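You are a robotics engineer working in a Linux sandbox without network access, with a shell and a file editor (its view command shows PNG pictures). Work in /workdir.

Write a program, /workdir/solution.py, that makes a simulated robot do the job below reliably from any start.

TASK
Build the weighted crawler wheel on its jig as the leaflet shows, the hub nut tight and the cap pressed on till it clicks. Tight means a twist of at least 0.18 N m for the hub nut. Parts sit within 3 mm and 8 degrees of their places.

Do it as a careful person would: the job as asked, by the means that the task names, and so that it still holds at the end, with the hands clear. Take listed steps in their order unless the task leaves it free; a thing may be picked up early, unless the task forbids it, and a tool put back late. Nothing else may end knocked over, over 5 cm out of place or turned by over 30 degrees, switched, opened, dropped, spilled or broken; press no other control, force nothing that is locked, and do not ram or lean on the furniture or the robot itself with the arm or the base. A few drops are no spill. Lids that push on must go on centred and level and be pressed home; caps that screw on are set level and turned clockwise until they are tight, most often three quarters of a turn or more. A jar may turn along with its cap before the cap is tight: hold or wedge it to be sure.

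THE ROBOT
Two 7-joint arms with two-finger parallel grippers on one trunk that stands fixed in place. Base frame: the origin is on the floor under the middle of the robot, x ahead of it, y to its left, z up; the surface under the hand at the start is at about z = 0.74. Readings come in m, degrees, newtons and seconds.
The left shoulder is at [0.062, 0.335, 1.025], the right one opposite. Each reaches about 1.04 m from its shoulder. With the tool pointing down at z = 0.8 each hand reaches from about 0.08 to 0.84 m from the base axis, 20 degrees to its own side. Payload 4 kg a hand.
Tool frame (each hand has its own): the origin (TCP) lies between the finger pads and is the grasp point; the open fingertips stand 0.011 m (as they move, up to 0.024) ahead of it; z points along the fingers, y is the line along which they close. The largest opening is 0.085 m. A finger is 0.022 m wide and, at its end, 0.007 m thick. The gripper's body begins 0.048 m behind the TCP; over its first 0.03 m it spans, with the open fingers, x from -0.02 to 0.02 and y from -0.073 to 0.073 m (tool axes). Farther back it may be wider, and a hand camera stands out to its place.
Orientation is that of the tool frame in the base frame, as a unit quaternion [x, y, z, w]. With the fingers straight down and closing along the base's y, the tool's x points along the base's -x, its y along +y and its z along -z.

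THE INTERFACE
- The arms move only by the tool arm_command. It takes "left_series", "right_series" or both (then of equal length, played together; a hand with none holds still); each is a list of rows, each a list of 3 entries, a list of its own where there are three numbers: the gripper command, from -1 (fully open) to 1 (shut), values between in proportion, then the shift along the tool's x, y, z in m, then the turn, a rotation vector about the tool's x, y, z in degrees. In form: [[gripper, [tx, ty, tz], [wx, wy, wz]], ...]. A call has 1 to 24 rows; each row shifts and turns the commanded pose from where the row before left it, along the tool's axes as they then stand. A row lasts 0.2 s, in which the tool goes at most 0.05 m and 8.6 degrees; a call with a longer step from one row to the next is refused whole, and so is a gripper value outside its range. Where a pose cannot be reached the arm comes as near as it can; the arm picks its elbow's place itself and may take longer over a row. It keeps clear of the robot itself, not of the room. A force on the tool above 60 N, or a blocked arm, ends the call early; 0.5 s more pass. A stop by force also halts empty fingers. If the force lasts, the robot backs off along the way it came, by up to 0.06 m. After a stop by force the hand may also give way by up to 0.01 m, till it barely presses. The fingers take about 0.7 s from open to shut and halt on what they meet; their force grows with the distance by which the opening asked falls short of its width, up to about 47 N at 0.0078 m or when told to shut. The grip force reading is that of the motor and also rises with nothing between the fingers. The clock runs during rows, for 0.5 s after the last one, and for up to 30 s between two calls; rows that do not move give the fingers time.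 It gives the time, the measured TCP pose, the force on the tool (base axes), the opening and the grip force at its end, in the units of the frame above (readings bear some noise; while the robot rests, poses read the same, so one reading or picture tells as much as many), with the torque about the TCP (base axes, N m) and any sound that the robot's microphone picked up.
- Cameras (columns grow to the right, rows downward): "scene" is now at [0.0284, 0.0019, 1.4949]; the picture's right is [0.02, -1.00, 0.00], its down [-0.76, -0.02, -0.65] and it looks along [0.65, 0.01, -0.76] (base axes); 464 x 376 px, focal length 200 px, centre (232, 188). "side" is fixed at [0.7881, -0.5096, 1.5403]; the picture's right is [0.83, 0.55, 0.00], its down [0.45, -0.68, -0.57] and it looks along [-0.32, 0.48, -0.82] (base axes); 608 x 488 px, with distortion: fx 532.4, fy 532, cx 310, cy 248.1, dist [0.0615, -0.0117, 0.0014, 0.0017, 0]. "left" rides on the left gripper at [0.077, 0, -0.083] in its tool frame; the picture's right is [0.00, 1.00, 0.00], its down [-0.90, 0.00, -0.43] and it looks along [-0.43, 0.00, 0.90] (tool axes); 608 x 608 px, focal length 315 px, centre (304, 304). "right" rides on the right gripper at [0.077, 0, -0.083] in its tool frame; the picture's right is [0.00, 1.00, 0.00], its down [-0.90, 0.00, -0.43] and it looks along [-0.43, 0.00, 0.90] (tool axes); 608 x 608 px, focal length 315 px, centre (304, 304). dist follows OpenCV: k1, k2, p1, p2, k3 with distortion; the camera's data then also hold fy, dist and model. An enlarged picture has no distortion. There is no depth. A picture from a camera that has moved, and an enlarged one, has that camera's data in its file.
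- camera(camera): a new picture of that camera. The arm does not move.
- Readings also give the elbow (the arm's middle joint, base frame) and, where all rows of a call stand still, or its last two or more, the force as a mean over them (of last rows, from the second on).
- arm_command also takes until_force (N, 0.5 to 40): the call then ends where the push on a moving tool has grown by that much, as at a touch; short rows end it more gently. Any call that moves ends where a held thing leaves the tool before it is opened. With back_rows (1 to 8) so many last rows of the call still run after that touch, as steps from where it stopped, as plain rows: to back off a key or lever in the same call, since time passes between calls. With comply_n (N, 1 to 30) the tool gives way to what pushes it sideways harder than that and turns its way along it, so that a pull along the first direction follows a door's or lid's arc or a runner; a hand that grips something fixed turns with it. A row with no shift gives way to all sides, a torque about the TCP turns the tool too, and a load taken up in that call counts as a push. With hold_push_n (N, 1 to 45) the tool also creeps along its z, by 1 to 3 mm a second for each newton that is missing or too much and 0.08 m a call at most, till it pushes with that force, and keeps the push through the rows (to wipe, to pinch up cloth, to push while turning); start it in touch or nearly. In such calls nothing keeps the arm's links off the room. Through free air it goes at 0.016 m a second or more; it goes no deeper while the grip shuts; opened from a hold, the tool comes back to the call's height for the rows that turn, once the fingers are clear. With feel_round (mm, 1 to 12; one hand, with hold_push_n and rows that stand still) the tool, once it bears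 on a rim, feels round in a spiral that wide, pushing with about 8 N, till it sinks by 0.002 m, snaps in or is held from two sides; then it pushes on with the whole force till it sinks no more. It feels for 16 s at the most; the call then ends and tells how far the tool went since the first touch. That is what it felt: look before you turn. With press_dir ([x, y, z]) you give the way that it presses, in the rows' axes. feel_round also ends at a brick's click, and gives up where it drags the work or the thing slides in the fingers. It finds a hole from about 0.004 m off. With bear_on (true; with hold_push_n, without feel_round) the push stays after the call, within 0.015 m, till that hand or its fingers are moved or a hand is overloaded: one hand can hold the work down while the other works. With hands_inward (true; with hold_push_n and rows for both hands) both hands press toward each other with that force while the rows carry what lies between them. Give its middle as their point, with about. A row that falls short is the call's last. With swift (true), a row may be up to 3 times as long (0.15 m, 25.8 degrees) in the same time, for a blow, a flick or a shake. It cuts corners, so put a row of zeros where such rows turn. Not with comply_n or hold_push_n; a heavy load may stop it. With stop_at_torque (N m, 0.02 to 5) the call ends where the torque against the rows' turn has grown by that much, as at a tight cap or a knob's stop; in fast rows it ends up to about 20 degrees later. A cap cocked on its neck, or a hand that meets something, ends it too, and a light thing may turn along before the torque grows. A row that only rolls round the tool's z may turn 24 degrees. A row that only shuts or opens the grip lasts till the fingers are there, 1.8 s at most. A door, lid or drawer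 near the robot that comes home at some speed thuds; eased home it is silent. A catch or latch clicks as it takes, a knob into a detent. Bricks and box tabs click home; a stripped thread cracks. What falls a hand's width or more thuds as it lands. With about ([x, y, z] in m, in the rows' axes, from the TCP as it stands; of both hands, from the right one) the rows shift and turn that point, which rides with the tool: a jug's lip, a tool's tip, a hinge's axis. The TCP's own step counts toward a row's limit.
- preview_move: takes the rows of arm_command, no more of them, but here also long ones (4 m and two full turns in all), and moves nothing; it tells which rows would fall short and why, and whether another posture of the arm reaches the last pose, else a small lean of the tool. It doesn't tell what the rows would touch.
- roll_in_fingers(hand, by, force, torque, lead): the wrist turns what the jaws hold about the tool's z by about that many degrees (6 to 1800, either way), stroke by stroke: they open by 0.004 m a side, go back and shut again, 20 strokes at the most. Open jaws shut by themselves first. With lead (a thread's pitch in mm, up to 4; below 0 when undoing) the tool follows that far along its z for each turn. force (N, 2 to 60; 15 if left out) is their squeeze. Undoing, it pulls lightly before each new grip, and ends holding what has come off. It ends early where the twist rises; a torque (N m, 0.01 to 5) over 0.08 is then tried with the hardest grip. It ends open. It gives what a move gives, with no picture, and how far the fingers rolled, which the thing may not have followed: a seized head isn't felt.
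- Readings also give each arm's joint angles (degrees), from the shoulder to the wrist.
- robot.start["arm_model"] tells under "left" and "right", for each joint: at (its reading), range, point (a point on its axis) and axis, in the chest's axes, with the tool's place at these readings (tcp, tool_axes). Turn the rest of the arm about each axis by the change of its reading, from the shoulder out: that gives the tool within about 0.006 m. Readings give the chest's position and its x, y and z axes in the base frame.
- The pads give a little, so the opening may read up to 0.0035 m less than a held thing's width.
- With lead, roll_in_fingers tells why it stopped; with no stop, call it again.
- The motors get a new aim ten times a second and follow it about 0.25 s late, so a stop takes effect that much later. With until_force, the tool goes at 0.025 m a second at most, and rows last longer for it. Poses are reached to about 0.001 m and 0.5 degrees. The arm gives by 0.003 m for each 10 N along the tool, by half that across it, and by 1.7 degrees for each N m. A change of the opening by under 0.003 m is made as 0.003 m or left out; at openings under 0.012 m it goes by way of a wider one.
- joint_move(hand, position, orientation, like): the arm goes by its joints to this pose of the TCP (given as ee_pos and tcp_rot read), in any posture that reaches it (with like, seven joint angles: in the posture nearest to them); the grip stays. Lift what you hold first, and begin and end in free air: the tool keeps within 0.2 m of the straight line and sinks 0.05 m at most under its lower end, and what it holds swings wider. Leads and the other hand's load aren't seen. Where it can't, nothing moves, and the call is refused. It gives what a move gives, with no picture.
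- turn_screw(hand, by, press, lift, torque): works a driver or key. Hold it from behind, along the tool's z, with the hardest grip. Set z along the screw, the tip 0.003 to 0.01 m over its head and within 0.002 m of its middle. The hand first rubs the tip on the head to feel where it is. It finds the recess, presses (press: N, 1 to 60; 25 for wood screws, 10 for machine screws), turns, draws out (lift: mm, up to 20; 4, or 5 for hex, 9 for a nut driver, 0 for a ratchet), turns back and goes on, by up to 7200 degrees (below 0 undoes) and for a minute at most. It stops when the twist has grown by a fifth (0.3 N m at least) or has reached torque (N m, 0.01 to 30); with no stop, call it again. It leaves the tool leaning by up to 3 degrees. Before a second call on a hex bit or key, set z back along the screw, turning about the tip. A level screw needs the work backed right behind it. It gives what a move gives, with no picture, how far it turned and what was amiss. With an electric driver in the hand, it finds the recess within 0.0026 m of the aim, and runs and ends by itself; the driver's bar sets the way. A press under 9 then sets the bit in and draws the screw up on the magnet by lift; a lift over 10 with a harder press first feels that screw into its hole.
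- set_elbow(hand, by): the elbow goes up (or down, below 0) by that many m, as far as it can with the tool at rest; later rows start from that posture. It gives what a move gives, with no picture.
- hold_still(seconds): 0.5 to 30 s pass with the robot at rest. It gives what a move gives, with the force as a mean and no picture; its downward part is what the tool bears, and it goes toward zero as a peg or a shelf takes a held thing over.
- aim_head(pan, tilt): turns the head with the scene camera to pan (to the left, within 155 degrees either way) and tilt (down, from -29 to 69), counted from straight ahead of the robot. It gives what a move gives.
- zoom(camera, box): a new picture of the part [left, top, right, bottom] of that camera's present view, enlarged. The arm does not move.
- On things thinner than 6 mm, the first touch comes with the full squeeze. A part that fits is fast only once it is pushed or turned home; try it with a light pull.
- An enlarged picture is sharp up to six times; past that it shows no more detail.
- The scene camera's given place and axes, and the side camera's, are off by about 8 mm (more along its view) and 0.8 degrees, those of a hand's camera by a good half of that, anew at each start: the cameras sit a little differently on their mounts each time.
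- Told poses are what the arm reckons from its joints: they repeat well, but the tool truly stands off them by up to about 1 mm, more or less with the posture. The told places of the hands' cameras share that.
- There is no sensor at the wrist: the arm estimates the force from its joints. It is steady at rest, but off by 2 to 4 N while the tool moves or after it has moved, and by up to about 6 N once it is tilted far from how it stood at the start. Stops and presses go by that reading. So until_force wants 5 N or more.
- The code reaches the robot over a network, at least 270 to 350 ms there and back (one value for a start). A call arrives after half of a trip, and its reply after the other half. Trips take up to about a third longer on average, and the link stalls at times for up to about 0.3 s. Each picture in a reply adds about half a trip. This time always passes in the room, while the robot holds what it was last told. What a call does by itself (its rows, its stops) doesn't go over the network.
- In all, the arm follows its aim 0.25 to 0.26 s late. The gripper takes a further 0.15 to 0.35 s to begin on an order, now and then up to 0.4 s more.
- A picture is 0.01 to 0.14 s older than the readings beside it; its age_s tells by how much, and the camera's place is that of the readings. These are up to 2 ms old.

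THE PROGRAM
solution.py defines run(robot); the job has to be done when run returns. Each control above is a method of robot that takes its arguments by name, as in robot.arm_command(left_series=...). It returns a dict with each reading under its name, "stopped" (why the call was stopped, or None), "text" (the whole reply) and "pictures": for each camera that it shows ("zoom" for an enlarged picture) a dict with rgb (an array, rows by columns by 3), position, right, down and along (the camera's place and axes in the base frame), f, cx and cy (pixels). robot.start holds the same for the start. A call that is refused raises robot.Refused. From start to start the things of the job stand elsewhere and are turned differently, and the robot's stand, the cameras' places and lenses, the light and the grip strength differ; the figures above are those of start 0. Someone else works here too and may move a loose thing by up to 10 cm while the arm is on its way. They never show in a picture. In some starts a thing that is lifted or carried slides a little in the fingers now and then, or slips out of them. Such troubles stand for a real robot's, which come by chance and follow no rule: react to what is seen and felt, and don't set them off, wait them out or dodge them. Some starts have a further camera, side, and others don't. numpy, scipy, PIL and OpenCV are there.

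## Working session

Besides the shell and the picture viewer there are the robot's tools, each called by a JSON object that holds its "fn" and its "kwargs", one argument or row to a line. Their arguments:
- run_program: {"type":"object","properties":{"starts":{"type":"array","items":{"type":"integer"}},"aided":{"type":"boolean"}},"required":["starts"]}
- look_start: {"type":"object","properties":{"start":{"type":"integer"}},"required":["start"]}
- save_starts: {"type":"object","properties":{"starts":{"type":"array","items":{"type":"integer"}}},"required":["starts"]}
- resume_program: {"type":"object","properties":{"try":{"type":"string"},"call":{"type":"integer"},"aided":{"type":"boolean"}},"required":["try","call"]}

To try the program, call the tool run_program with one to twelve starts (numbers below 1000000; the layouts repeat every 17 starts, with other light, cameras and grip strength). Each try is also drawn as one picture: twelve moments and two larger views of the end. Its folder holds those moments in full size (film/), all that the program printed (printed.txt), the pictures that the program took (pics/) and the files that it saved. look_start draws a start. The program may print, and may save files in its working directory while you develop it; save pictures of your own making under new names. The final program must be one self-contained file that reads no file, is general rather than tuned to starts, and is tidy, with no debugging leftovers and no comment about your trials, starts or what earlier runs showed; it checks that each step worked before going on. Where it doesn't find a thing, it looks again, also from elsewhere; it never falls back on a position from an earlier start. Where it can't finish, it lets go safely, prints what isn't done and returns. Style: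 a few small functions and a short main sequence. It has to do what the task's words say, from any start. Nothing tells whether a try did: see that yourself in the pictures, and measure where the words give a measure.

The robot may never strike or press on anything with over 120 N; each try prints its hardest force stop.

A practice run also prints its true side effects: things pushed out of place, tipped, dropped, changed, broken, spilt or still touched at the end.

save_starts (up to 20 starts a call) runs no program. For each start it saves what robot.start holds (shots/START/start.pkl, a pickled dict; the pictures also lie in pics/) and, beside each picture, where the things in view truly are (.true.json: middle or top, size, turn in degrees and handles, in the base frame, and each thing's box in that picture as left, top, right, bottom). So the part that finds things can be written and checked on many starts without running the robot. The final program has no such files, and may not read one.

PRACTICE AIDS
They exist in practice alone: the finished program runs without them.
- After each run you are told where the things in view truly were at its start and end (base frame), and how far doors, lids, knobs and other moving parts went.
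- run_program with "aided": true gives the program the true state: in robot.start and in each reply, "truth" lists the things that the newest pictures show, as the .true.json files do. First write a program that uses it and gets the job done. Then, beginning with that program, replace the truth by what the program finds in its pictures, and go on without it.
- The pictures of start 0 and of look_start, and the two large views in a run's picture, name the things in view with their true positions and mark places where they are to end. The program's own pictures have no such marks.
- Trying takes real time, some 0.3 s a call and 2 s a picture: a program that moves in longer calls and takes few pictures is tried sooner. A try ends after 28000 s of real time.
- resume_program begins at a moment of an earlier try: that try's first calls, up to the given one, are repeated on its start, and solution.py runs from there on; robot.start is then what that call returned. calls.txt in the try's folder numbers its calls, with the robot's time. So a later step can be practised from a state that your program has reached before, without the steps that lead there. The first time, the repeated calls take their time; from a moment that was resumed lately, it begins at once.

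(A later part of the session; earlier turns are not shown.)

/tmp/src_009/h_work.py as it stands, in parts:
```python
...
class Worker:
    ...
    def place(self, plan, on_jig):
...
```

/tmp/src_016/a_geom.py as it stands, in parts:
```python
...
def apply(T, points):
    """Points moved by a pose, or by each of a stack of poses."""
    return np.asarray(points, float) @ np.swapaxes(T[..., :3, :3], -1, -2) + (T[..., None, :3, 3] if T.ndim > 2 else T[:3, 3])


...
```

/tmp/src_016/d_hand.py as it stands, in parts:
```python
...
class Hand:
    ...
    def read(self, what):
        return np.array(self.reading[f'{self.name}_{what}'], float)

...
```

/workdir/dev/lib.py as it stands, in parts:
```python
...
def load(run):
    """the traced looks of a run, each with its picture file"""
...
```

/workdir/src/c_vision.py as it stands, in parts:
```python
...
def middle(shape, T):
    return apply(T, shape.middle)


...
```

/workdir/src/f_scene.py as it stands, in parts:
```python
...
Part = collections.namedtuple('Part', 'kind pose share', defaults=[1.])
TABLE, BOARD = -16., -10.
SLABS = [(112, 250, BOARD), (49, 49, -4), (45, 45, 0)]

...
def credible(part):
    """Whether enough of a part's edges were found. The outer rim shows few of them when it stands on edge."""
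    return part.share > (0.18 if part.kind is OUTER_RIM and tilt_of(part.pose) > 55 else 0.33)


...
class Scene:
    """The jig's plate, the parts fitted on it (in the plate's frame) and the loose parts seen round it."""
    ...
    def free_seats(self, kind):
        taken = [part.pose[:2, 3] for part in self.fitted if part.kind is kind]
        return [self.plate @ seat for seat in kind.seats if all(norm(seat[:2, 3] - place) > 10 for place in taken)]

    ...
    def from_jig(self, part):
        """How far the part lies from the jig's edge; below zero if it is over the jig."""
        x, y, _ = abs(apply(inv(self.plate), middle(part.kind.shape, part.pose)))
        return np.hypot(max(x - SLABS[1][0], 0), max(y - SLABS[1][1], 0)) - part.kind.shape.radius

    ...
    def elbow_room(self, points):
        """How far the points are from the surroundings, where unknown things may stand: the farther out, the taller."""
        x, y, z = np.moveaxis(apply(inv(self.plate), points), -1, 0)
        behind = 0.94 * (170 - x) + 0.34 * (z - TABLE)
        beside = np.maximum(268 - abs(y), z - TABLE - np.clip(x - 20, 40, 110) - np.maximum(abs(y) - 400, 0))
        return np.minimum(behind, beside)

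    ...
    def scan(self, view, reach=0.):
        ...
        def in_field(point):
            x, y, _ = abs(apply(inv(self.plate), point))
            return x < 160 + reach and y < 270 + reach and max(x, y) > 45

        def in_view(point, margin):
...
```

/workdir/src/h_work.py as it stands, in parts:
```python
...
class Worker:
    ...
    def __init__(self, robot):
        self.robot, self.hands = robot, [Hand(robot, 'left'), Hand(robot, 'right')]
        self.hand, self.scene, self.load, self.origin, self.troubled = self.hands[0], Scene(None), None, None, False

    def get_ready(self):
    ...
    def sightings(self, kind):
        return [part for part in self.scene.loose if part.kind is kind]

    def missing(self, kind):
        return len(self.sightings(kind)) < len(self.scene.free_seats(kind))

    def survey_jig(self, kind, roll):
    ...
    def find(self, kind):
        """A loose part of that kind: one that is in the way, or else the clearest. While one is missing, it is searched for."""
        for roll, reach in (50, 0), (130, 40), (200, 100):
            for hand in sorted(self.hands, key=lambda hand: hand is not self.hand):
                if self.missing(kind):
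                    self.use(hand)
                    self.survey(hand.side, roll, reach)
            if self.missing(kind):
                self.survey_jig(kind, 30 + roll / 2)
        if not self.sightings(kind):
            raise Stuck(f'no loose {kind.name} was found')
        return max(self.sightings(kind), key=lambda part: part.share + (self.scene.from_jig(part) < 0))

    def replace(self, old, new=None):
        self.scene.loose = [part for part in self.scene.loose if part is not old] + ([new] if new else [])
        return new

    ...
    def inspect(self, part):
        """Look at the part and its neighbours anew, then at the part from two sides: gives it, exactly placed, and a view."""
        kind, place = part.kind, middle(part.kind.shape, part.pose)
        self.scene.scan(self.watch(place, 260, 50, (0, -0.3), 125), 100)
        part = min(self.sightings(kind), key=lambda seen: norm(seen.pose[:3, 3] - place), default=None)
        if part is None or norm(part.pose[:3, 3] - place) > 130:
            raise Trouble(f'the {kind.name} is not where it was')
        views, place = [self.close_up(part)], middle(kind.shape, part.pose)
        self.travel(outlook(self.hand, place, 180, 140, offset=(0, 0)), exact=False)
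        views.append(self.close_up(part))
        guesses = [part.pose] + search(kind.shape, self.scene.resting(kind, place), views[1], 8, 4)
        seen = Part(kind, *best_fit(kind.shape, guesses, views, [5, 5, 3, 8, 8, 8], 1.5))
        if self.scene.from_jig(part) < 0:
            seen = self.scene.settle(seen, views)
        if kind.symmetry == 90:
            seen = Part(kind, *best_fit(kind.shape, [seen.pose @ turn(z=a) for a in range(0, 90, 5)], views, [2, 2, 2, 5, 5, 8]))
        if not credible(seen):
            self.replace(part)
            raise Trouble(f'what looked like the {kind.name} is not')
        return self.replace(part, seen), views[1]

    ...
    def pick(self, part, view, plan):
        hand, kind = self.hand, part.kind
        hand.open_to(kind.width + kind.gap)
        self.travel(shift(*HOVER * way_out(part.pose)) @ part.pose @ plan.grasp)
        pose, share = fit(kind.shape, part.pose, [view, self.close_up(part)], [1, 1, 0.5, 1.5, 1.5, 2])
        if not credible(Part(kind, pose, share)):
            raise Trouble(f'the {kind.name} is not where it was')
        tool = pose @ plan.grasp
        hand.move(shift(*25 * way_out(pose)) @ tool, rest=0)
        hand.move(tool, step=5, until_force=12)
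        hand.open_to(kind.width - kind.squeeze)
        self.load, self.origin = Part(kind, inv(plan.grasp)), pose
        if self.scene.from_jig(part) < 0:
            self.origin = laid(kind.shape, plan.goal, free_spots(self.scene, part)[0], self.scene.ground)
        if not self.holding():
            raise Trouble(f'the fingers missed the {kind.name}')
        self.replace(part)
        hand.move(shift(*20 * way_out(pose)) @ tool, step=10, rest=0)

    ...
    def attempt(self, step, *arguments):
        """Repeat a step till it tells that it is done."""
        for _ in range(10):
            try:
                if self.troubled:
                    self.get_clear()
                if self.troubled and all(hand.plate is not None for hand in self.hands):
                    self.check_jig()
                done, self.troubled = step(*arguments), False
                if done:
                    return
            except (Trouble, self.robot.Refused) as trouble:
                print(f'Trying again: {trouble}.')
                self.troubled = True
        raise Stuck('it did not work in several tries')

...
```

View /tmp/m.png

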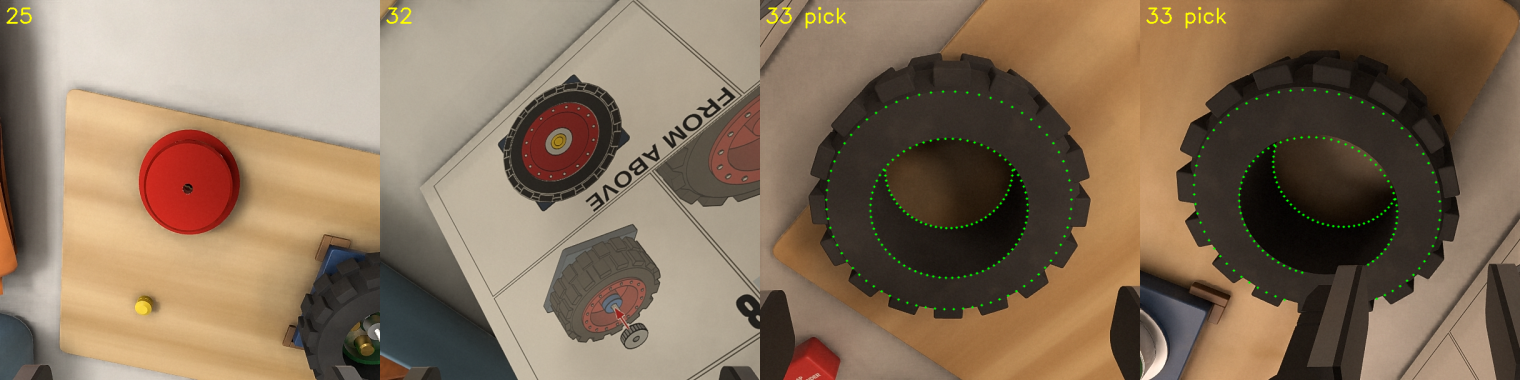

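```bash
cd /workdir; python3 - <<'E'
def sub(f,a,b,n=1):
    s=open(f).read(); assert s.count(a)==n,(f,a,s.count(a)); open(f,'w').write(s.replace(a,b))
f='src/f_scene.py'
sub(f,'''            x, y, _ = abs(apply(inv(self.plate), point))
            return x < 160 + reach and y < 270 + reach and max(x, y) > 45
''','''            x, y, _ = apply(inv(self.plate), point)
            return -160 - reach < x < LEAFLET and abs(y) < 270 + reach and max(abs(x), abs(y)) > 45
''')
sub(f,"TABLE, BOARD = -16., -10.\n","TABLE, BOARD, LEAFLET = -16., -10., 170.\n")
sub(f,"0.94 * (170 - x)","0.94 * (LEAFLET - x)")
f='src/h_work.py'
sub(f,'''    def missing(self, kind):
        return len(self.sightings(kind)) < len(self.scene.free_seats(kind))
''','''    def trusted(self, part):
        """Whether no closer look has come to nothing at that place."""
        return all(norm(middle(part.kind.shape, part.pose) - place) > 25 for place in self.mirages)

    def missing(self, kind):
        return sum(map(self.trusted, self.sightings(kind))) < len(self.scene.free_seats(kind))
''')
sub(f,"key=lambda part: part.share + (self.scene.from_jig(part) < 0))","key=lambda part: (self.trusted(part), self.scene.from_jig(part) < 0, part.share))")
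sub(f,'''        self.hand, self.scene, self.load, self.origin, self.troubled = self.hands[0], Scene(None), None, None, False
''','''        self.hand, self.scene, self.mirages = self.hands[0], Scene(None), []
        self.load, self.origin, self.troubled = None, None, False
''')
sub(f,'''> 130:
            raise''','''> 130:
            self.mirages.append(place)
            raise''')
sub(f,'''        if not credible(seen):
            self.replace(part)
''','''        if not credible(seen):
            self.mirages.append(place)
            self.replace(part)
''')
sub(f,"        if not credible(Part(kind, pose, share)):\n","        if share < 0.17:\n")
sub(f,'''        """Repeat a step till it tells that it is done."""
''','''        """Repeat a step till it tells that it is done."""
        self.mirages = []
''')
E
python3 - <<'E'
import glob,json,numpy as np
for s in (0,3,9,14):
    T={}
    for f in glob.glob(f'/workdir/shots/{s}/pics/*.true.json'):
        for t in json.load(open(f))['things']: T[t['name']]=t
    print(s,[(n,t['centre'],t.get('size')) for n,t in T.items() if 'leaf' in n or 'jig' in n])
E
cp -r src /tmp/src_018; dev/mk.sh; wc -l src/*.py | tail -1
```

```text
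0 [('wheel jig', [0.615, -0.045, 0.755], [0.09, 0.09, 0.018])]
3 [('wheel jig', [0.615, 0.105, 0.755], [0.09, 0.09, 0.018])]
9 [('wheel jig', [0.565, -0.045, 0.755], [0.09, 0.09, 0.018])]
14 []
 1293 total
```

{"fn": "run_program", "kwargs": {
  "starts": [41,42,43,44,45,46,47,48,49]
}}

```text
start 41: the program ran to its end; ended at 1062 s after 457 calls; force stops 0; side effects: none; picture: runs/018_start41/film.png
truly, at the start (base frame, m): inner rim middle [0.73, -0.153, 0.779], turned -106.0 degrees; brass weight middle [0.535, 0.052, 0.751], turned 62.0 degrees; brass weight middle [0.6, -0.177, 0.757], turned -65.0 degrees; brass weight middle [0.735, 0.051, 0.757], turned 123.0 degrees; brass weight middle [0.576, 0.071, 0.757], turned 37.0 degrees; green lock ring middle [0.605, 0.265, 0.753], turned -90.0 degrees; crawler tyre middle [0.715, 0.21, 0.768], turned -90.0 degrees; outer rim middle [0.544, -0.096, 0.756], turned -99.0 degrees; hub washer middle [0.708, 0.128, 0.749], turned 102.0 degrees; hub nut middle [0.653, -0.169, 0.751], turned 30.0 degrees; hub cap middle [0.532, 0.002, 0.746], turned -47.0 degrees; folded club t-shirt middle [0.601, -0.328, 0.771], turned -89.0 degrees; folded club t-shirt middle [0.599, -0.336, 0.75], turned -91.0 degrees; caddy middle [0.582, 0.417, 0.757], turned -90.0 degrees; wheel jig middle [0.665, 0.055, 0.755], turned -90.0 degrees; transponder middle [0.715, 0.36, 0.748], turned -102.0 degrees
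truly, at the end (base frame, m): inner rim middle [0.666, 0.055, 0.789], turned -92.0 degrees; brass weight middle [0.666, 0.036, 0.771], turned -30.0 degrees; brass weight middle [0.647, 0.055, 0.771], turned 8.0 degrees; brass weight middle [0.666, 0.073, 0.771], turned 32.0 degrees; brass weight middle [0.685, 0.054, 0.771], turned 110.0 degrees; green lock ring middle [0.666, 0.054, 0.777], turned -168.0 degrees; crawler tyre middle [0.666, 0.055, 0.781], turned 40.0 degrees; outer rim middle [0.666, 0.055, 0.795], turned 129.0 degrees; hub washer middle [0.666, 0.055, 0.802], turned 68.0 degrees; hub nut middle [0.666, 0.055, 0.811], turned -60.0 degrees; hub cap middle [0.666, 0.055, 0.824], turned -32.0 degrees; folded club t-shirt middle [0.601, -0.328, 0.771], turned -89.0 degrees; folded club t-shirt middle [0.599, -0.336, 0.75], turned -91.0 degrees; caddy middle [0.582, 0.417, 0.757], turned -90.0 degrees
The wheel is built.

start 42: the program ran to its end; ended at 1098 s after 467 calls; force stops 0; side effects: none; picture: runs/018_start42/film.png
truly, at the start (base frame, m): inner rim middle [0.577, 0.243, 0.779], turned 151.0 degrees; brass weight middle [0.737, -0.139, 0.757], turned 126.0 degrees; brass weight middle [0.674, -0.128, 0.757], turned 85.0 degrees; brass weight middle [0.581, -0.016, 0.757], turned -88.0 degrees; brass weight middle [0.668, -0.023, 0.757], turned -6.0 degrees; green lock ring middle [0.77, 0.037, 0.753], turned 3.0 degrees; crawler tyre middle [0.729, 0.252, 0.768], turned -25.0 degrees; outer rim middle [0.542, -0.082, 0.755], turned 177.0 degrees; hub washer middle [0.557, 0.054, 0.749], turned 45.0 degrees; hub nut middle [0.627, -0.071, 0.751], turned -163.0 degrees; hub cap middle [0.704, -0.121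, 0.752], turned -5.0 degrees; folded club t-shirt middle [0.601, -0.328, 0.771], turned -89.0 degrees; folded club t-shirt middle [0.599, -0.336, 0.75], turned -91.0 degrees; caddy middle [0.582, 0.417, 0.757], turned -90.0 degrees; wheel jig middle [0.665, 0.055, 0.755], turned -90.0 degrees; wheel kit board middle [0.665, 0.055, 0.745], turned -90.0 degrees
truly, at the end (base frame, m): inner rim middle [0.666, 0.054, 0.789], turned -3.0 degrees; brass weight middle [0.647, 0.056, 0.771], turned -13.0 degrees; brass weight middle [0.664, 0.036, 0.771], turned -22.0 degrees; brass weight middle [0.684, 0.053, 0.771], turned -90.0 degrees; brass weight middle [0.666, 0.073, 0.771], turned -22.0 degrees; green lock ring middle [0.666, 0.054, 0.777], turned -60.0 degrees; crawler tyre middle [0.665, 0.055, 0.781], turned -32.0 degrees; outer rim middle [0.665, 0.054, 0.795], turned 37.0 degrees; hub washer middle [0.665, 0.054, 0.802], turned -42.0 degrees; hub nut middle [0.666, 0.054, 0.811], turned -84.0 degrees; hub cap middle [0.666, 0.054, 0.824], turned 174.0 degrees; folded club t-shirt middle [0.601, -0.328, 0.771], turned -89.0 degrees; folded club t-shirt middle [0.599, -0.336, 0.75], turned -91.0 degrees; caddy middle [0.582, 0.417, 0.757], turned -90.0 degrees
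The wheel is built.

start 43: the program ran to its end; ended at 1294 s after 582 calls; force stops 1, the hardest at 60 N; side effects: none; picture: runs/018_start43/film.png
truly, at the start (base frame, m): inner rim middle [0.427, -0.048, 0.777], turned -73.0 degrees; brass weight middle [0.488, 0.102, 0.757], turned 32.0 degrees; brass weight middle [0.672, -0.085, 0.757], turned -178.0 degrees; brass weight middle [0.654, -0.261, 0.757], turned -157.0 degrees; brass weight middle [0.526, 0.029, 0.757], turned -126.0 degrees; green lock ring middle [0.505, 0.165, 0.753], turned -90.0 degrees; crawler tyre middle [0.615, 0.11, 0.768], turned -90.0 degrees; outer rim middle [0.592, -0.217, 0.757], turned 94.0 degrees; hub washer middle [0.43, 0.157, 0.743], turned -179.0 degrees; hub nut middle [0.69, -0.005, 0.747], turned -17.0 degrees; hub cap middle [0.688, -0.288, 0.746], turned 114.0 degrees; transponder middle [0.615, 0.26, 0.748], turned -102.0 degrees; caddy middle [0.482, 0.317, 0.757], turned -90.0 degrees; folded club t-shirt middle [0.501, -0.428, 0.771], turned -89.0 degrees; folded club t-shirt middle [0.499, -0.436, 0.75], turned -91.0 degrees; thermometer middle [0.699, 0.26, 0.749], turned -84.0 degrees
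truly, at the end (base frame, m): inner rim middle [0.565, -0.045, 0.789], turned 178.0 degrees; brass weight middle [0.565, -0.064, 0.771], turned -75.0 degrees; brass weight middle [0.546, -0.044, 0.771], turned -74.0 degrees; brass weight middle [0.584, -0.045, 0.771], turned 80.0 degrees; brass weight middle [0.566, -0.026, 0.771], turned -129.0 degrees; green lock ring middle [0.565, -0.047, 0.777], turned 178.0 degrees; crawler tyre middle [0.565, -0.045, 0.781], turned -2.0 degrees; outer rim middle [0.566, -0.045, 0.795], turned 74.0 degrees; hub washer middle [0.565, -0.044, 0.802], turned -25.0 degrees; hub nut middle [0.565, -0.045, 0.811], turned 121.0 degrees; hub cap middle [0.565, -0.045, 0.824], turned -136.0 degrees; caddy middle [0.482, 0.317, 0.757], turned -90.0 degrees; folded club t-shirt middle [0.501, -0.428, 0.771], turned -89.0 degrees; folded club t-shirt middle [0.499, -0.436, 0.75], turned -91.0 degrees; transponder middle [0.615, 0.26, 0.748], turned -102.0 degrees; stopwatch middle [0.621, 0.337, 0.748], turned -82.0 degrees
Trying again: stopped in row 1 (right hand): the force on the tool passed its limit at 60 N (the readings are from after the stop); the commanded pose is now the measured one.
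Trying again: the right hand fell short.
Trying again: the right hand fell short.
Trying again: the right hand fell short.
Trying again: the right hand fell short.
The wheel is built.

start 44: the program ran to its end; ended at 1218 s after 555 calls; force stops 0; side effects: none; picture: runs/018_start44/film.png
truly, at the start (base frame, m): inner rim middle [0.561, 0.101, 0.779], turned 176.0 degrees; brass weight middle [0.795, -0.104, 0.751], turned 108.0 degrees; brass weight middle [0.71, 0.103, 0.757], turned -101.0 degrees; brass weight middle [0.746, -0.078, 0.757], turned -127.0 degrees; brass weight middle [0.764, -0.178, 0.757], turned -71.0 degrees; green lock ring middle [0.605, 0.215, 0.753], turned -90.0 degrees; crawler tyre middle [0.735, 0.206, 0.768], turned 93.0 degrees; outer rim middle [0.548, 0.005, 0.756], turned 176.0 degrees; hub washer middle [0.604, -0.083, 0.749], turned -157.0 degrees; hub nut middle [0.794, 0.095, 0.745], turned -78.0 degrees; hub cap middle [0.541, -0.087, 0.746], turned -23.0 degrees; caddy middle [0.582, 0.367, 0.757], turned -90.0 degrees; transponder middle [0.715, 0.31, 0.748], turned -102.0 degrees; stopwatch middle [0.721, 0.387, 0.748], turned -82.0 degrees; wheel jig middle [0.665, 0.005, 0.755], turned -90.0 degrees; wheel kit board middle [0.665, 0.005, 0.745], turned -90.0 degrees
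truly, at the end (base frame, m): inner rim middle [0.665, 0.005, 0.789], turned 87.0 degrees; brass weight middle [0.684, 0.004, 0.771], turned 89.0 degrees; brass weight middle [0.666, 0.024, 0.771], turned -89.0 degrees; brass weight middle [0.646, 0.005, 0.771], turned -167.0 degrees; brass weight middle [0.664, -0.014, 0.771], turned 12.0 degrees; green lock ring middle [0.666, 0.004, 0.777], turned -139.0 degrees; crawler tyre middle [0.666, 0.005, 0.781], turned 62.0 degrees; outer rim middle [0.665, 0.005, 0.795], turned 38.0 degrees; hub washer middle [0.665, 0.004, 0.802], turned -159.0 degrees; hub nut middle [0.665, 0.005, 0.811], turned 86.0 degrees; hub cap middle [0.665, 0.005, 0.824], turned -98.0 degrees; caddy middle [0.582, 0.367, 0.757], turned -90.0 degrees; folded club t-shirt middle [0.601, -0.378, 0.771], turned -89.0 degrees; folded club t-shirt middle [0.599, -0.386, 0.75], turned -91.0 degrees
Trying again: the brass weight does not go into its seat.
Trying again: stopped in row 2 (left hand): the held thing left the tool; the commanded pose is now the measured one.
The wheel is built.

start 45: the program ran to its end; ended at 1221 s after 505 calls; force stops 0; side effects: none; picture: runs/018_start45/film.png
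truly, at the start (base frame, m): inner rim middle [0.546, 0.085, 0.779], turned 2.0 degrees; brass weight middle [0.634, 0.028, 0.757], turned -35.0 degrees; brass weight middle [0.692, -0.027, 0.757], turned 148.0 degrees; brass weight middle [0.492, -0.19, 0.751], turned 135.0 degrees; brass weight middle [0.512, -0.104, 0.757], turned -67.0 degrees; green lock ring middle [0.54, 0.181, 0.753], turned -113.0 degrees; crawler tyre middle [0.701, 0.115, 0.768], turned -92.0 degrees; outer rim middle [0.67, -0.165, 0.757], turned -90.0 degrees; hub washer middle [0.616, -0.272, 0.749], turned 84.0 degrees; hub nut middle [0.586, -0.22, 0.751], turned 13.0 degrees; hub cap middle [0.697, -0.273, 0.752], turned 0.0 degrees; folded club t-shirt middle [0.551, -0.428, 0.771], turned -89.0 degrees; folded club t-shirt middle [0.549, -0.436, 0.75], turned -91.0 degrees; caddy middle [0.532, 0.317, 0.757], turned -90.0 degrees; transponder middle [0.665, 0.26, 0.748], turned -102.0 degrees; wheel jig middle [0.615, -0.045, 0.755], turned -90.0 degrees
truly, at the end (base frame, m): inner rim middle [0.616, -0.045, 0.789], turned 179.0 degrees; brass weight middle [0.615, -0.064, 0.771], turned -37.0 degrees; brass weight middle [0.616, -0.025, 0.771], turned 43.0 degrees; brass weight middle [0.597, -0.044, 0.771], turned 149.0 degrees; brass weight middle [0.634, -0.045, 0.771], turned 21.0 degrees; green lock ring middle [0.616, -0.045, 0.777], turned 58.0 degrees; crawler tyre middle [0.616, -0.044, 0.781], turned -113.0 degrees; outer rim middle [0.616, -0.045, 0.795], turned 177.0 degrees; hub washer middle [0.616, -0.044, 0.802], turned 56.0 degrees; hub nut middle [0.616, -0.045, 0.811], turned -147.0 degrees; hub cap middle [0.616, -0.045, 0.824], turned -18.0 degrees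; caddy middle [0.532, 0.317, 0.757], turned -90.0 degrees; folded club t-shirt middle [0.551, -0.428, 0.771], turned -89.0 degrees; folded club t-shirt middle [0.549, -0.436, 0.75], turned -91.0 degrees
Trying again: stopped in row 7 (left hand): the held thing left the tool; the commanded pose is now the measured one.
The wheel is built.

start 46: the program ran to its end; ended at 1097 s after 461 calls; force stops 0; side effects: none; picture: runs/018_start46/film.png
truly, at the start (base frame, m): inner rim middle [0.428, 0.112, 0.777], turned 61.0 degrees; brass weight middle [0.675, 0.135, 0.757], turned -81.0 degrees; brass weight middle [0.694, 0.034, 0.751], turned 43.0 degrees; brass weight middle [0.647, 0.125, 0.757], turned 88.0 degrees; brass weight middle [0.552, -0.014, 0.757], turned 180.0 degrees; green lock ring middle [0.431, 0.327, 0.75], turned 12.0 degrees; crawler tyre middle [0.568, 0.289, 0.768], turned 36.0 degrees; outer rim middle [0.637, -0.043, 0.757], turned 3.0 degrees; hub washer middle [0.613, 0.178, 0.749], turned -143.0 degrees; hub nut middle [0.663, 0.076, 0.751], turned -100.0 degrees; hub cap middle [0.539, 0.038, 0.752], turned 113.0 degrees; transponder middle [0.615, 0.41, 0.748], turned -102.0 degrees; caddy middle [0.482, 0.467, 0.757], turned -90.0 degrees; thermometer middle [0.699, 0.41, 0.749], turned -84.0 degrees; stopwatch middle [0.621, 0.487, 0.748], turned -82.0 degrees; wheel jig middle [0.565, 0.105, 0.755], turned -90.0 degrees
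truly, at the end (base frame, m): inner rim middle [0.566, 0.105, 0.789], turned 89.0 degrees; brass weight middle [0.566, 0.086, 0.771], turned -20.0 degrees; brass weight middle [0.566, 0.124, 0.771], turned 102.0 degrees; brass weight middle [0.585, 0.104, 0.771], turned 73.0 degrees; brass weight middle [0.547, 0.105, 0.771], turned -101.0 degrees; green lock ring middle [0.565, 0.104, 0.777], turned -95.0 degrees; crawler tyre middle [0.565, 0.105, 0.781], turned -83.0 degrees; outer rim middle [0.566, 0.105, 0.795], turned 13.0 degrees; hub washer middle [0.566, 0.105, 0.802], turned 170.0 degrees; hub nut middle [0.566, 0.105, 0.811], turned 9.0 degrees; hub cap middle [0.566, 0.105, 0.824], turned 64.0 degrees; folded club t-shirt middle [0.501, -0.278, 0.771], turned -89.0 degrees; folded club t-shirt middle [0.499, -0.286, 0.75], turned -91.0 degrees; caddy middle [0.482, 0.467, 0.757], turned -90.0 degrees; wheel jig middle [0.565, 0.105, 0.755], turned -91.0 degrees; wheel kit board middle [0.565, 0.105, 0.745], turned -90.0 degrees
Trying again: the fingers missed the brass weight.
The wheel is built.

start 47: the program ran to its end; ended at 1069 s after 467 calls; force stops 0; side effects: none; picture: runs/018_start47/film.png
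truly, at the start (base frame, m): inner rim middle [0.493, 0.225, 0.778], turned 86.0 degrees; brass weight middle [0.506, 0.001, 0.757], turned 172.0 degrees; brass weight middle [0.506, 0.08, 0.757], turned 121.0 degrees; brass weight middle [0.516, 0.155, 0.757], turned -179.0 degrees; brass weight middle [0.691, 0.164, 0.757], turned 60.0 degrees; green lock ring middle [0.488, 0.383, 0.751], turned -49.0 degrees; crawler tyre middle [0.665, 0.31, 0.768], turned -90.0 degrees; outer rim middle [0.723, -0.03, 0.757], turned 2.0 degrees; hub washer middle [0.573, 0.025, 0.749], turned 92.0 degrees; hub nut middle [0.749, 0.132, 0.745], turned -151.0 degrees; hub cap middle [0.696, 0.215, 0.752], turned -17.0 degrees; folded club t-shirt middle [0.551, -0.228, 0.771], turned -89.0 degrees; folded club t-shirt middle [0.549, -0.236, 0.75], turned -91.0 degrees; caddy middle [0.532, 0.517, 0.757], turned -90.0 degrees; transponder middle [0.665, 0.46, 0.748], turned -102.0 degrees; wheel jig middle [0.615, 0.155, 0.755], turned -90.0 degrees
truly, at the end (base frame, m): inner rim middle [0.616, 0.155, 0.789], turned -2.0 degrees; brass weight middle [0.617, 0.174, 0.771], turned -162.0 degrees; brass weight middle [0.634, 0.154, 0.771], turned 178.0 degrees; brass weight middle [0.597, 0.156, 0.771], turned 163.0 degrees; brass weight middle [0.615, 0.136, 0.771], turned 51.0 degrees; green lock ring middle [0.616, 0.154, 0.777], turned -141.0 degrees; crawler tyre middle [0.615, 0.155, 0.781], turned 11.0 degrees; outer rim middle [0.616, 0.155, 0.795], turned -36.0 degrees; hub washer middle [0.616, 0.155, 0.802], turned -91.0 degrees; hub nut middle [0.616, 0.155, 0.811], turned 129.0 degrees; hub cap middle [0.616, 0.155, 0.824], turned -73.0 degrees; folded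 club t-shirt middle [0.551, -0.228, 0.771], turned -89.0 degrees; folded club t-shirt middle [0.549, -0.236, 0.75], turned -91.0 degrees; caddy middle [0.532, 0.517, 0.757], turned -90.0 degrees; wheel jig middle [0.615, 0.155, 0.755], turned -91.0 degrees; wheel kit board middle [0.615, 0.155, 0.745], turned -90.0 degrees
truly, parts that move: bit case lid turns from 0 (shut) to 180 (open) degrees: 180 at the start, 180 to 180 on the way, 180 at the end
Trying again: the fingers missed the brass weight.
The wheel is built.

start 48: the program ran to its end; ended at 1205 s after 519 calls; force stops 0; side effects: none; picture: runs/018_start48/film.png
truly, at the start (base frame, m): inner rim middle [0.483, 0.257, 0.777], turned 45.0 degrees; brass weight middle [0.525, 0.123, 0.757], turned -78.0 degrees; brass weight middle [0.694, -0.082, 0.757], turned 34.0 degrees; brass weight middle [0.707, -0.031, 0.757], turned -174.0 degrees; brass weight middle [0.659, 0.235, 0.757], turned -165.0 degrees; green lock ring middle [0.555, 0.382, 0.753], turned 22.0 degrees; crawler tyre middle [0.665, 0.31, 0.768], turned -90.0 degrees; outer rim middle [0.703, 0.049, 0.757], turned -10.0 degrees; hub washer middle [0.498, 0.168, 0.747], turned 90.0 degrees; hub nut middle [0.493, 0.0, 0.747], turned 174.0 degrees; hub cap middle [0.693, 0.164, 0.752], turned -57.0 degrees; bit case lid middle [0.479, -0.61, 0.764], turned to 180.0 degrees (shut 0.0, open 180.0); small nut socket middle [0.58, -0.622, 0.778], turned 10.0 degrees; medium nut socket middle [0.57, -0.635, 0.778], turned -10.0 degrees; hex bit middle [0.551, -0.653, 0.773], turned 45.0 degrees; small nut socket middle [0.592, -0.633, 0.778], turned -50.0 degrees
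truly, at the end (base frame, m): inner rim middle [0.616, 0.155, 0.789], turned -92.0 degrees; brass weight middle [0.634, 0.155, 0.771], turned -94.0 degrees; brass weight middle [0.615, 0.136, 0.771], turned -164.0 degrees; brass weight middle [0.597, 0.155, 0.771], turned -161.0 degrees; brass weight middle [0.617, 0.174, 0.771], turned -167.0 degrees; green lock ring middle [0.615, 0.155, 0.777], turned -41.0 degrees; crawler tyre middle [0.617, 0.155, 0.781], turned -21.0 degrees; outer rim middle [0.616, 0.155, 0.795], turned -53.0 degrees; hub washer middle [0.616, 0.155, 0.802], turned -47.0 degrees; hub nut middle [0.616, 0.155, 0.811], turned -19.0 degrees; hub cap middle [0.616, 0.155, 0.824], turned 133.0 degrees; folded club t-shirt middle [0.551, -0.228, 0.771], turned -89.0 degrees; folded club t-shirt middle [0.549, -0.236, 0.75], turned -91.0 degrees; caddy middle [0.532, 0.517, 0.757], turned -90.0 degrees; wheel jig middle [0.616, 0.155, 0.755], turned -91.0 degrees
truly, parts that move: bit case lid turns from 0 (shut) to 180 (open) degrees: 180 at the start, 180 to 180 on the way, 180 at the end
Trying again: the tyre is not where it was.
Trying again: the tyre is not where it was.
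Trying again: the tyre is not where it was.
The wheel is built.

start 49: the program ran to its end; ended at 1104 s after 462 calls; force stops 0; side effects: none; picture: runs/018_start49/film.png
truly, at the start (base frame, m): inner rim middle [0.517, 0.064, 0.779], turned -8.0 degrees; brass weight middle [0.556, -0.211, 0.757], turned 88.0 degrees; brass weight middle [0.657, -0.153, 0.757], turned -25.0 degrees; brass weight middle [0.565, -0.275, 0.757], turned -46.0 degrees; brass weight middle [0.713, -0.187, 0.757], turned 66.0 degrees; green lock ring middle [0.491, 0.163, 0.751], turned -107.0 degrees; crawler tyre middle [0.687, 0.112, 0.768], turned 119.0 degrees; outer rim middle [0.712, -0.066, 0.757], turned 95.0 degrees; hub washer middle [0.606, -0.271, 0.749], turned -86.0 degrees; hub nut middle [0.535, -0.044, 0.751], turned 166.0 degrees; hub cap middle [0.623, -0.119, 0.752], turned -97.0 degrees; folded club t-shirt middle [0.551, -0.428, 0.771], turned -89.0 degrees; folded club t-shirt middle [0.549, -0.436, 0.75], turned -91.0 degrees; orange club t-shirt middle [0.832, -0.421, 0.779], its own corners (two of the hem, then the upper outer ends) [[0.827, -0.502, 0.746], [0.809, -0.426, 0.745], [0.93, -0.405, 0.745], [0.759, -0.482, 0.747]], the middle of its top edge [0.885, -0.33, 0.745], 17% lying open; caddy middle [0.532, 0.317, 0.757], turned -90.0 degrees; wheel jig middle [0.615, -0.045, 0.755], turned -90.0 degrees
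truly, at the end (base frame, m): inner rim middle [0.616, -0.045, 0.789], turned -93.0 degrees; brass weight middle [0.597, -0.044, 0.771], turned 71.0 degrees; brass weight middle [0.616, -0.026, 0.771], turned -88.0 degrees; brass weight middle [0.615, -0.064, 0.771], turned 131.0 degrees; brass weight middle [0.634, -0.046, 0.771], turned 47.0 degrees; green lock ring middle [0.615, -0.045, 0.777], turned 114.0 degrees; crawler tyre middle [0.616, -0.045, 0.781], turned 97.0 degrees; outer rim middle [0.616, -0.045, 0.795], turned -165.0 degrees; hub washer middle [0.616, -0.045, 0.802], turned -120.0 degrees; hub nut middle [0.616, -0.045, 0.811], turned 88.0 degrees; hub cap middle [0.616, -0.045, 0.824], turned -131.0 degrees; caddy middle [0.532, 0.317, 0.757], turned -90.0 degrees; folded club t-shirt middle [0.551, -0.428, 0.771], turned -89.0 degrees; folded club t-shirt middle [0.549, -0.436, 0.75], turned -91.0 degrees
The wheel is built.
```

```bash
cd /workdir; ls; wc -l src/*.py; cat dev/tr.sh; cat dev/mk.sh; grep -n -i "force\|short" runs/018_start43/trace.txt | head -40
```

```text
__pycache__
dev
pics
runs
shots
solution.py
src
start0
   73 src/a_geom.py
  119 src/b_shapes.py
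  195 src/c_vision.py
  146 src/d_hand.py
  107 src/e_bench.py
  167 src/f_scene.py
   92 src/g_plan.py
  375 src/h_work.py
   19 src/i_main.py
 1293 total
#!/bin/bash
# tr.sh run from to
sed -n "$2,$3p" /workdir/runs/$1/trace.txt | sed 's/; the commanded pose[^F]*F/ F/; s/the force on the tool changed by as much as was asked/FORCE/; s/stopped in row/row/; s/(left hand)//; s/(right hand)//; s/{.until_force.: \([0-9]*\)}/uf\1/' | tr -s ' ' | cut -c1-${4:-200}
#!/bin/bash
cd /workdir; cat src/*.py dev/trace.py "$@" > solution.py; python3 -m py_compile solution.py
5:     [r t=180] {'until_force': 12}   F [ 0.  -1.7 -0.5] p [425.8 -48.3 785.8] w 27.1
13:     [r t=196] {'until_force': 9}   F [-0.5 -3.3  0.4] p [565.4 -45.7 798.2] w 16.8
22:     [r t=237] {'until_force': 12}   F [-1.4 -0.8 -1.2] p [ 653.  -261.6  781.1] w 23.7
29:     [r t=254] {'until_force': 9}   F [-2.1 -0.7  3.2] p [584.7 -46.2 795. ] w 12.0
38:     [l t=294] {'until_force': 12}   F [-0.2  1.9 -1. ] p [525.   29.6 779.6] w 23.9
45:     [l t=306] {'until_force': 9}   F [-1.8  1.8  2.5] p [565.7 -25.4 794. ] w 12.0
54:     [r t=350] {'until_force': 12}   F [ 0.1 -0.9 -0.4] p [672.4 -85.6 781.2] w 24.4
61:     [r t=365] {'until_force': 9}   F [-0.1 -2.2  4. ] p [546.  -46.2 795.6] w 11.5
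70:     [l t=411] {'until_force': 12}   F [-1.3  2.5 -0.9] p [487.3 102.6 778.6] w 23.7
77:     [l t=426] {'until_force': 9}   F [-0.4  1.9  3.1] p [565.7 -64.7 794.2] w 11.5
86:     [l t=455] {'until_force': 12}   F [ 0.1  0.2 -2.5] p [504.  166.9 764. ] w 72.0
93:     [l t=472] {'until_force': 9}   F [-0.5  2.1  1.8] p [566.9 -46.2 789.8] w 58.4
94:     [l t=474] {'until_force': 9}   F [-0.4  2.1  2.2] p [566.9 -46.2 789.8] w 58.4
103:     [l t=508] {'until_force': 12}   F [-0.7  1.8 -1.2] p [653.8 121.8 798. ] w 35.2
110:     [l t=532] {'until_force': 9}   F [-1.5  2.9 -0.8] p [554.8  -6.1 821.6] w 24.8
111:     [l t=534] {'until_force': 9} stopped in row 4 (left hand): FORCE  F [-0.9  2.5 -0.4] p [554.8  -6.  820.6] w 24.8
115:     [l t=545] {'until_force': 9}   F [ 0.4  1.3 -0.7] p [553.8  -5.7 821.8] w 24.8
116:     [l t=547] {'until_force': 9}   F [-1.1  2.1 -1.7] p [553.9  -5.6 812.3] w 24.8
125:     [r t=588] {'until_force': 12}   F [ 0.4 -1.1 -0.4] p [ 591.5 -216.9  775.5] w 85.1
132:     [r t=604] {'until_force': 9}   F [-0.9 -1.6 -0.8] p [565.9 -45.5 818.9] w 71.5
141:     [l t=652] {'until_force': 12}   F [0.4 0.4 0.2] p [428.8 157.8 765.3] w 31.5
150:     [l t=671] {'until_force': 9}   F [-4.2  3.3  5. ] p [565.7 -45.8 824.9] w 19.6
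159:     [l t=704] {'until_force': 12}   F [-1.7  0.7 -0.5] p [690.2  -3.7 768.8] w 37.5
166:     [l t=721] {'until_force': 9}   F [-1.6  1.6  1.3] p [567.  -43.  839.5] w 25.3
173:     [l t=747] {'until_force': 12}   F [ 1.6  1.8 -2.1] p [565.3 -44.3 830.2] w 35.7
176:     [l t=786] {'until_force': 12}   F [0.1 0.8 0.3] p [565.  -44.3 830.2] w 35.2
179:     [l t=825] {'until_force': 12}   F [ 0.1  1.5 -0.8] p [565.1 -44.  830. ] w 35.2
182:     [l t=864] {'until_force': 12}   F [-0.7  2.7  0. ] p [564.8 -44.5 830.8] w 35.2
185:     [l t=903] {'until_force': 12}   F [-1.9  2.8 -0.3] p [565.1 -44.  831. ] w 35.2
188:     [l t=942] {'until_force': 12}   F [-0.3 -0.3 -1.1] p [564.6 -44.  831. ] w 35.2
191:     [l t=965] {'until_force': 12}   F [-0.9  1.1 -1.8] p [565.3 -44.9 831.1] w 35.2
200:     [r t=1018]  stopped in row 1 (right hand): the force on the tool passed its limit at 60 N (the readings are from after the stop)  F [ 0.7 -2.4 -0.7] p [ 686.8 -287.6  803.8] w 25.5
201:!! TROUBLE stopped in row 1 (right hand): the force on the tool passed its limit at 60 N (the readings are from after the stop); the commanded pose is now the measured one
210:!! TROUBLE the right hand fell short
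220:!! TROUBLE the right hand fell short
229:!! TROUBLE the right hand fell short
239:!! TROUBLE the right hand fell short
248:     [r t=1226] {'until_force': 12}   F [ 0.8 -1.  -0.4] p [ 687.  -289.   768.5] w 26.5
255:     [r t=1245] {'until_force': 9}   F [-1.  -1.3  2.1] p [565.1 -45.8 847.4] w 13.6
261:     [r t=1271] {'until_force': 6}   F [-1.5 -2.3  2. ] p [565.7 -44.7 855.2] w 0.0
```

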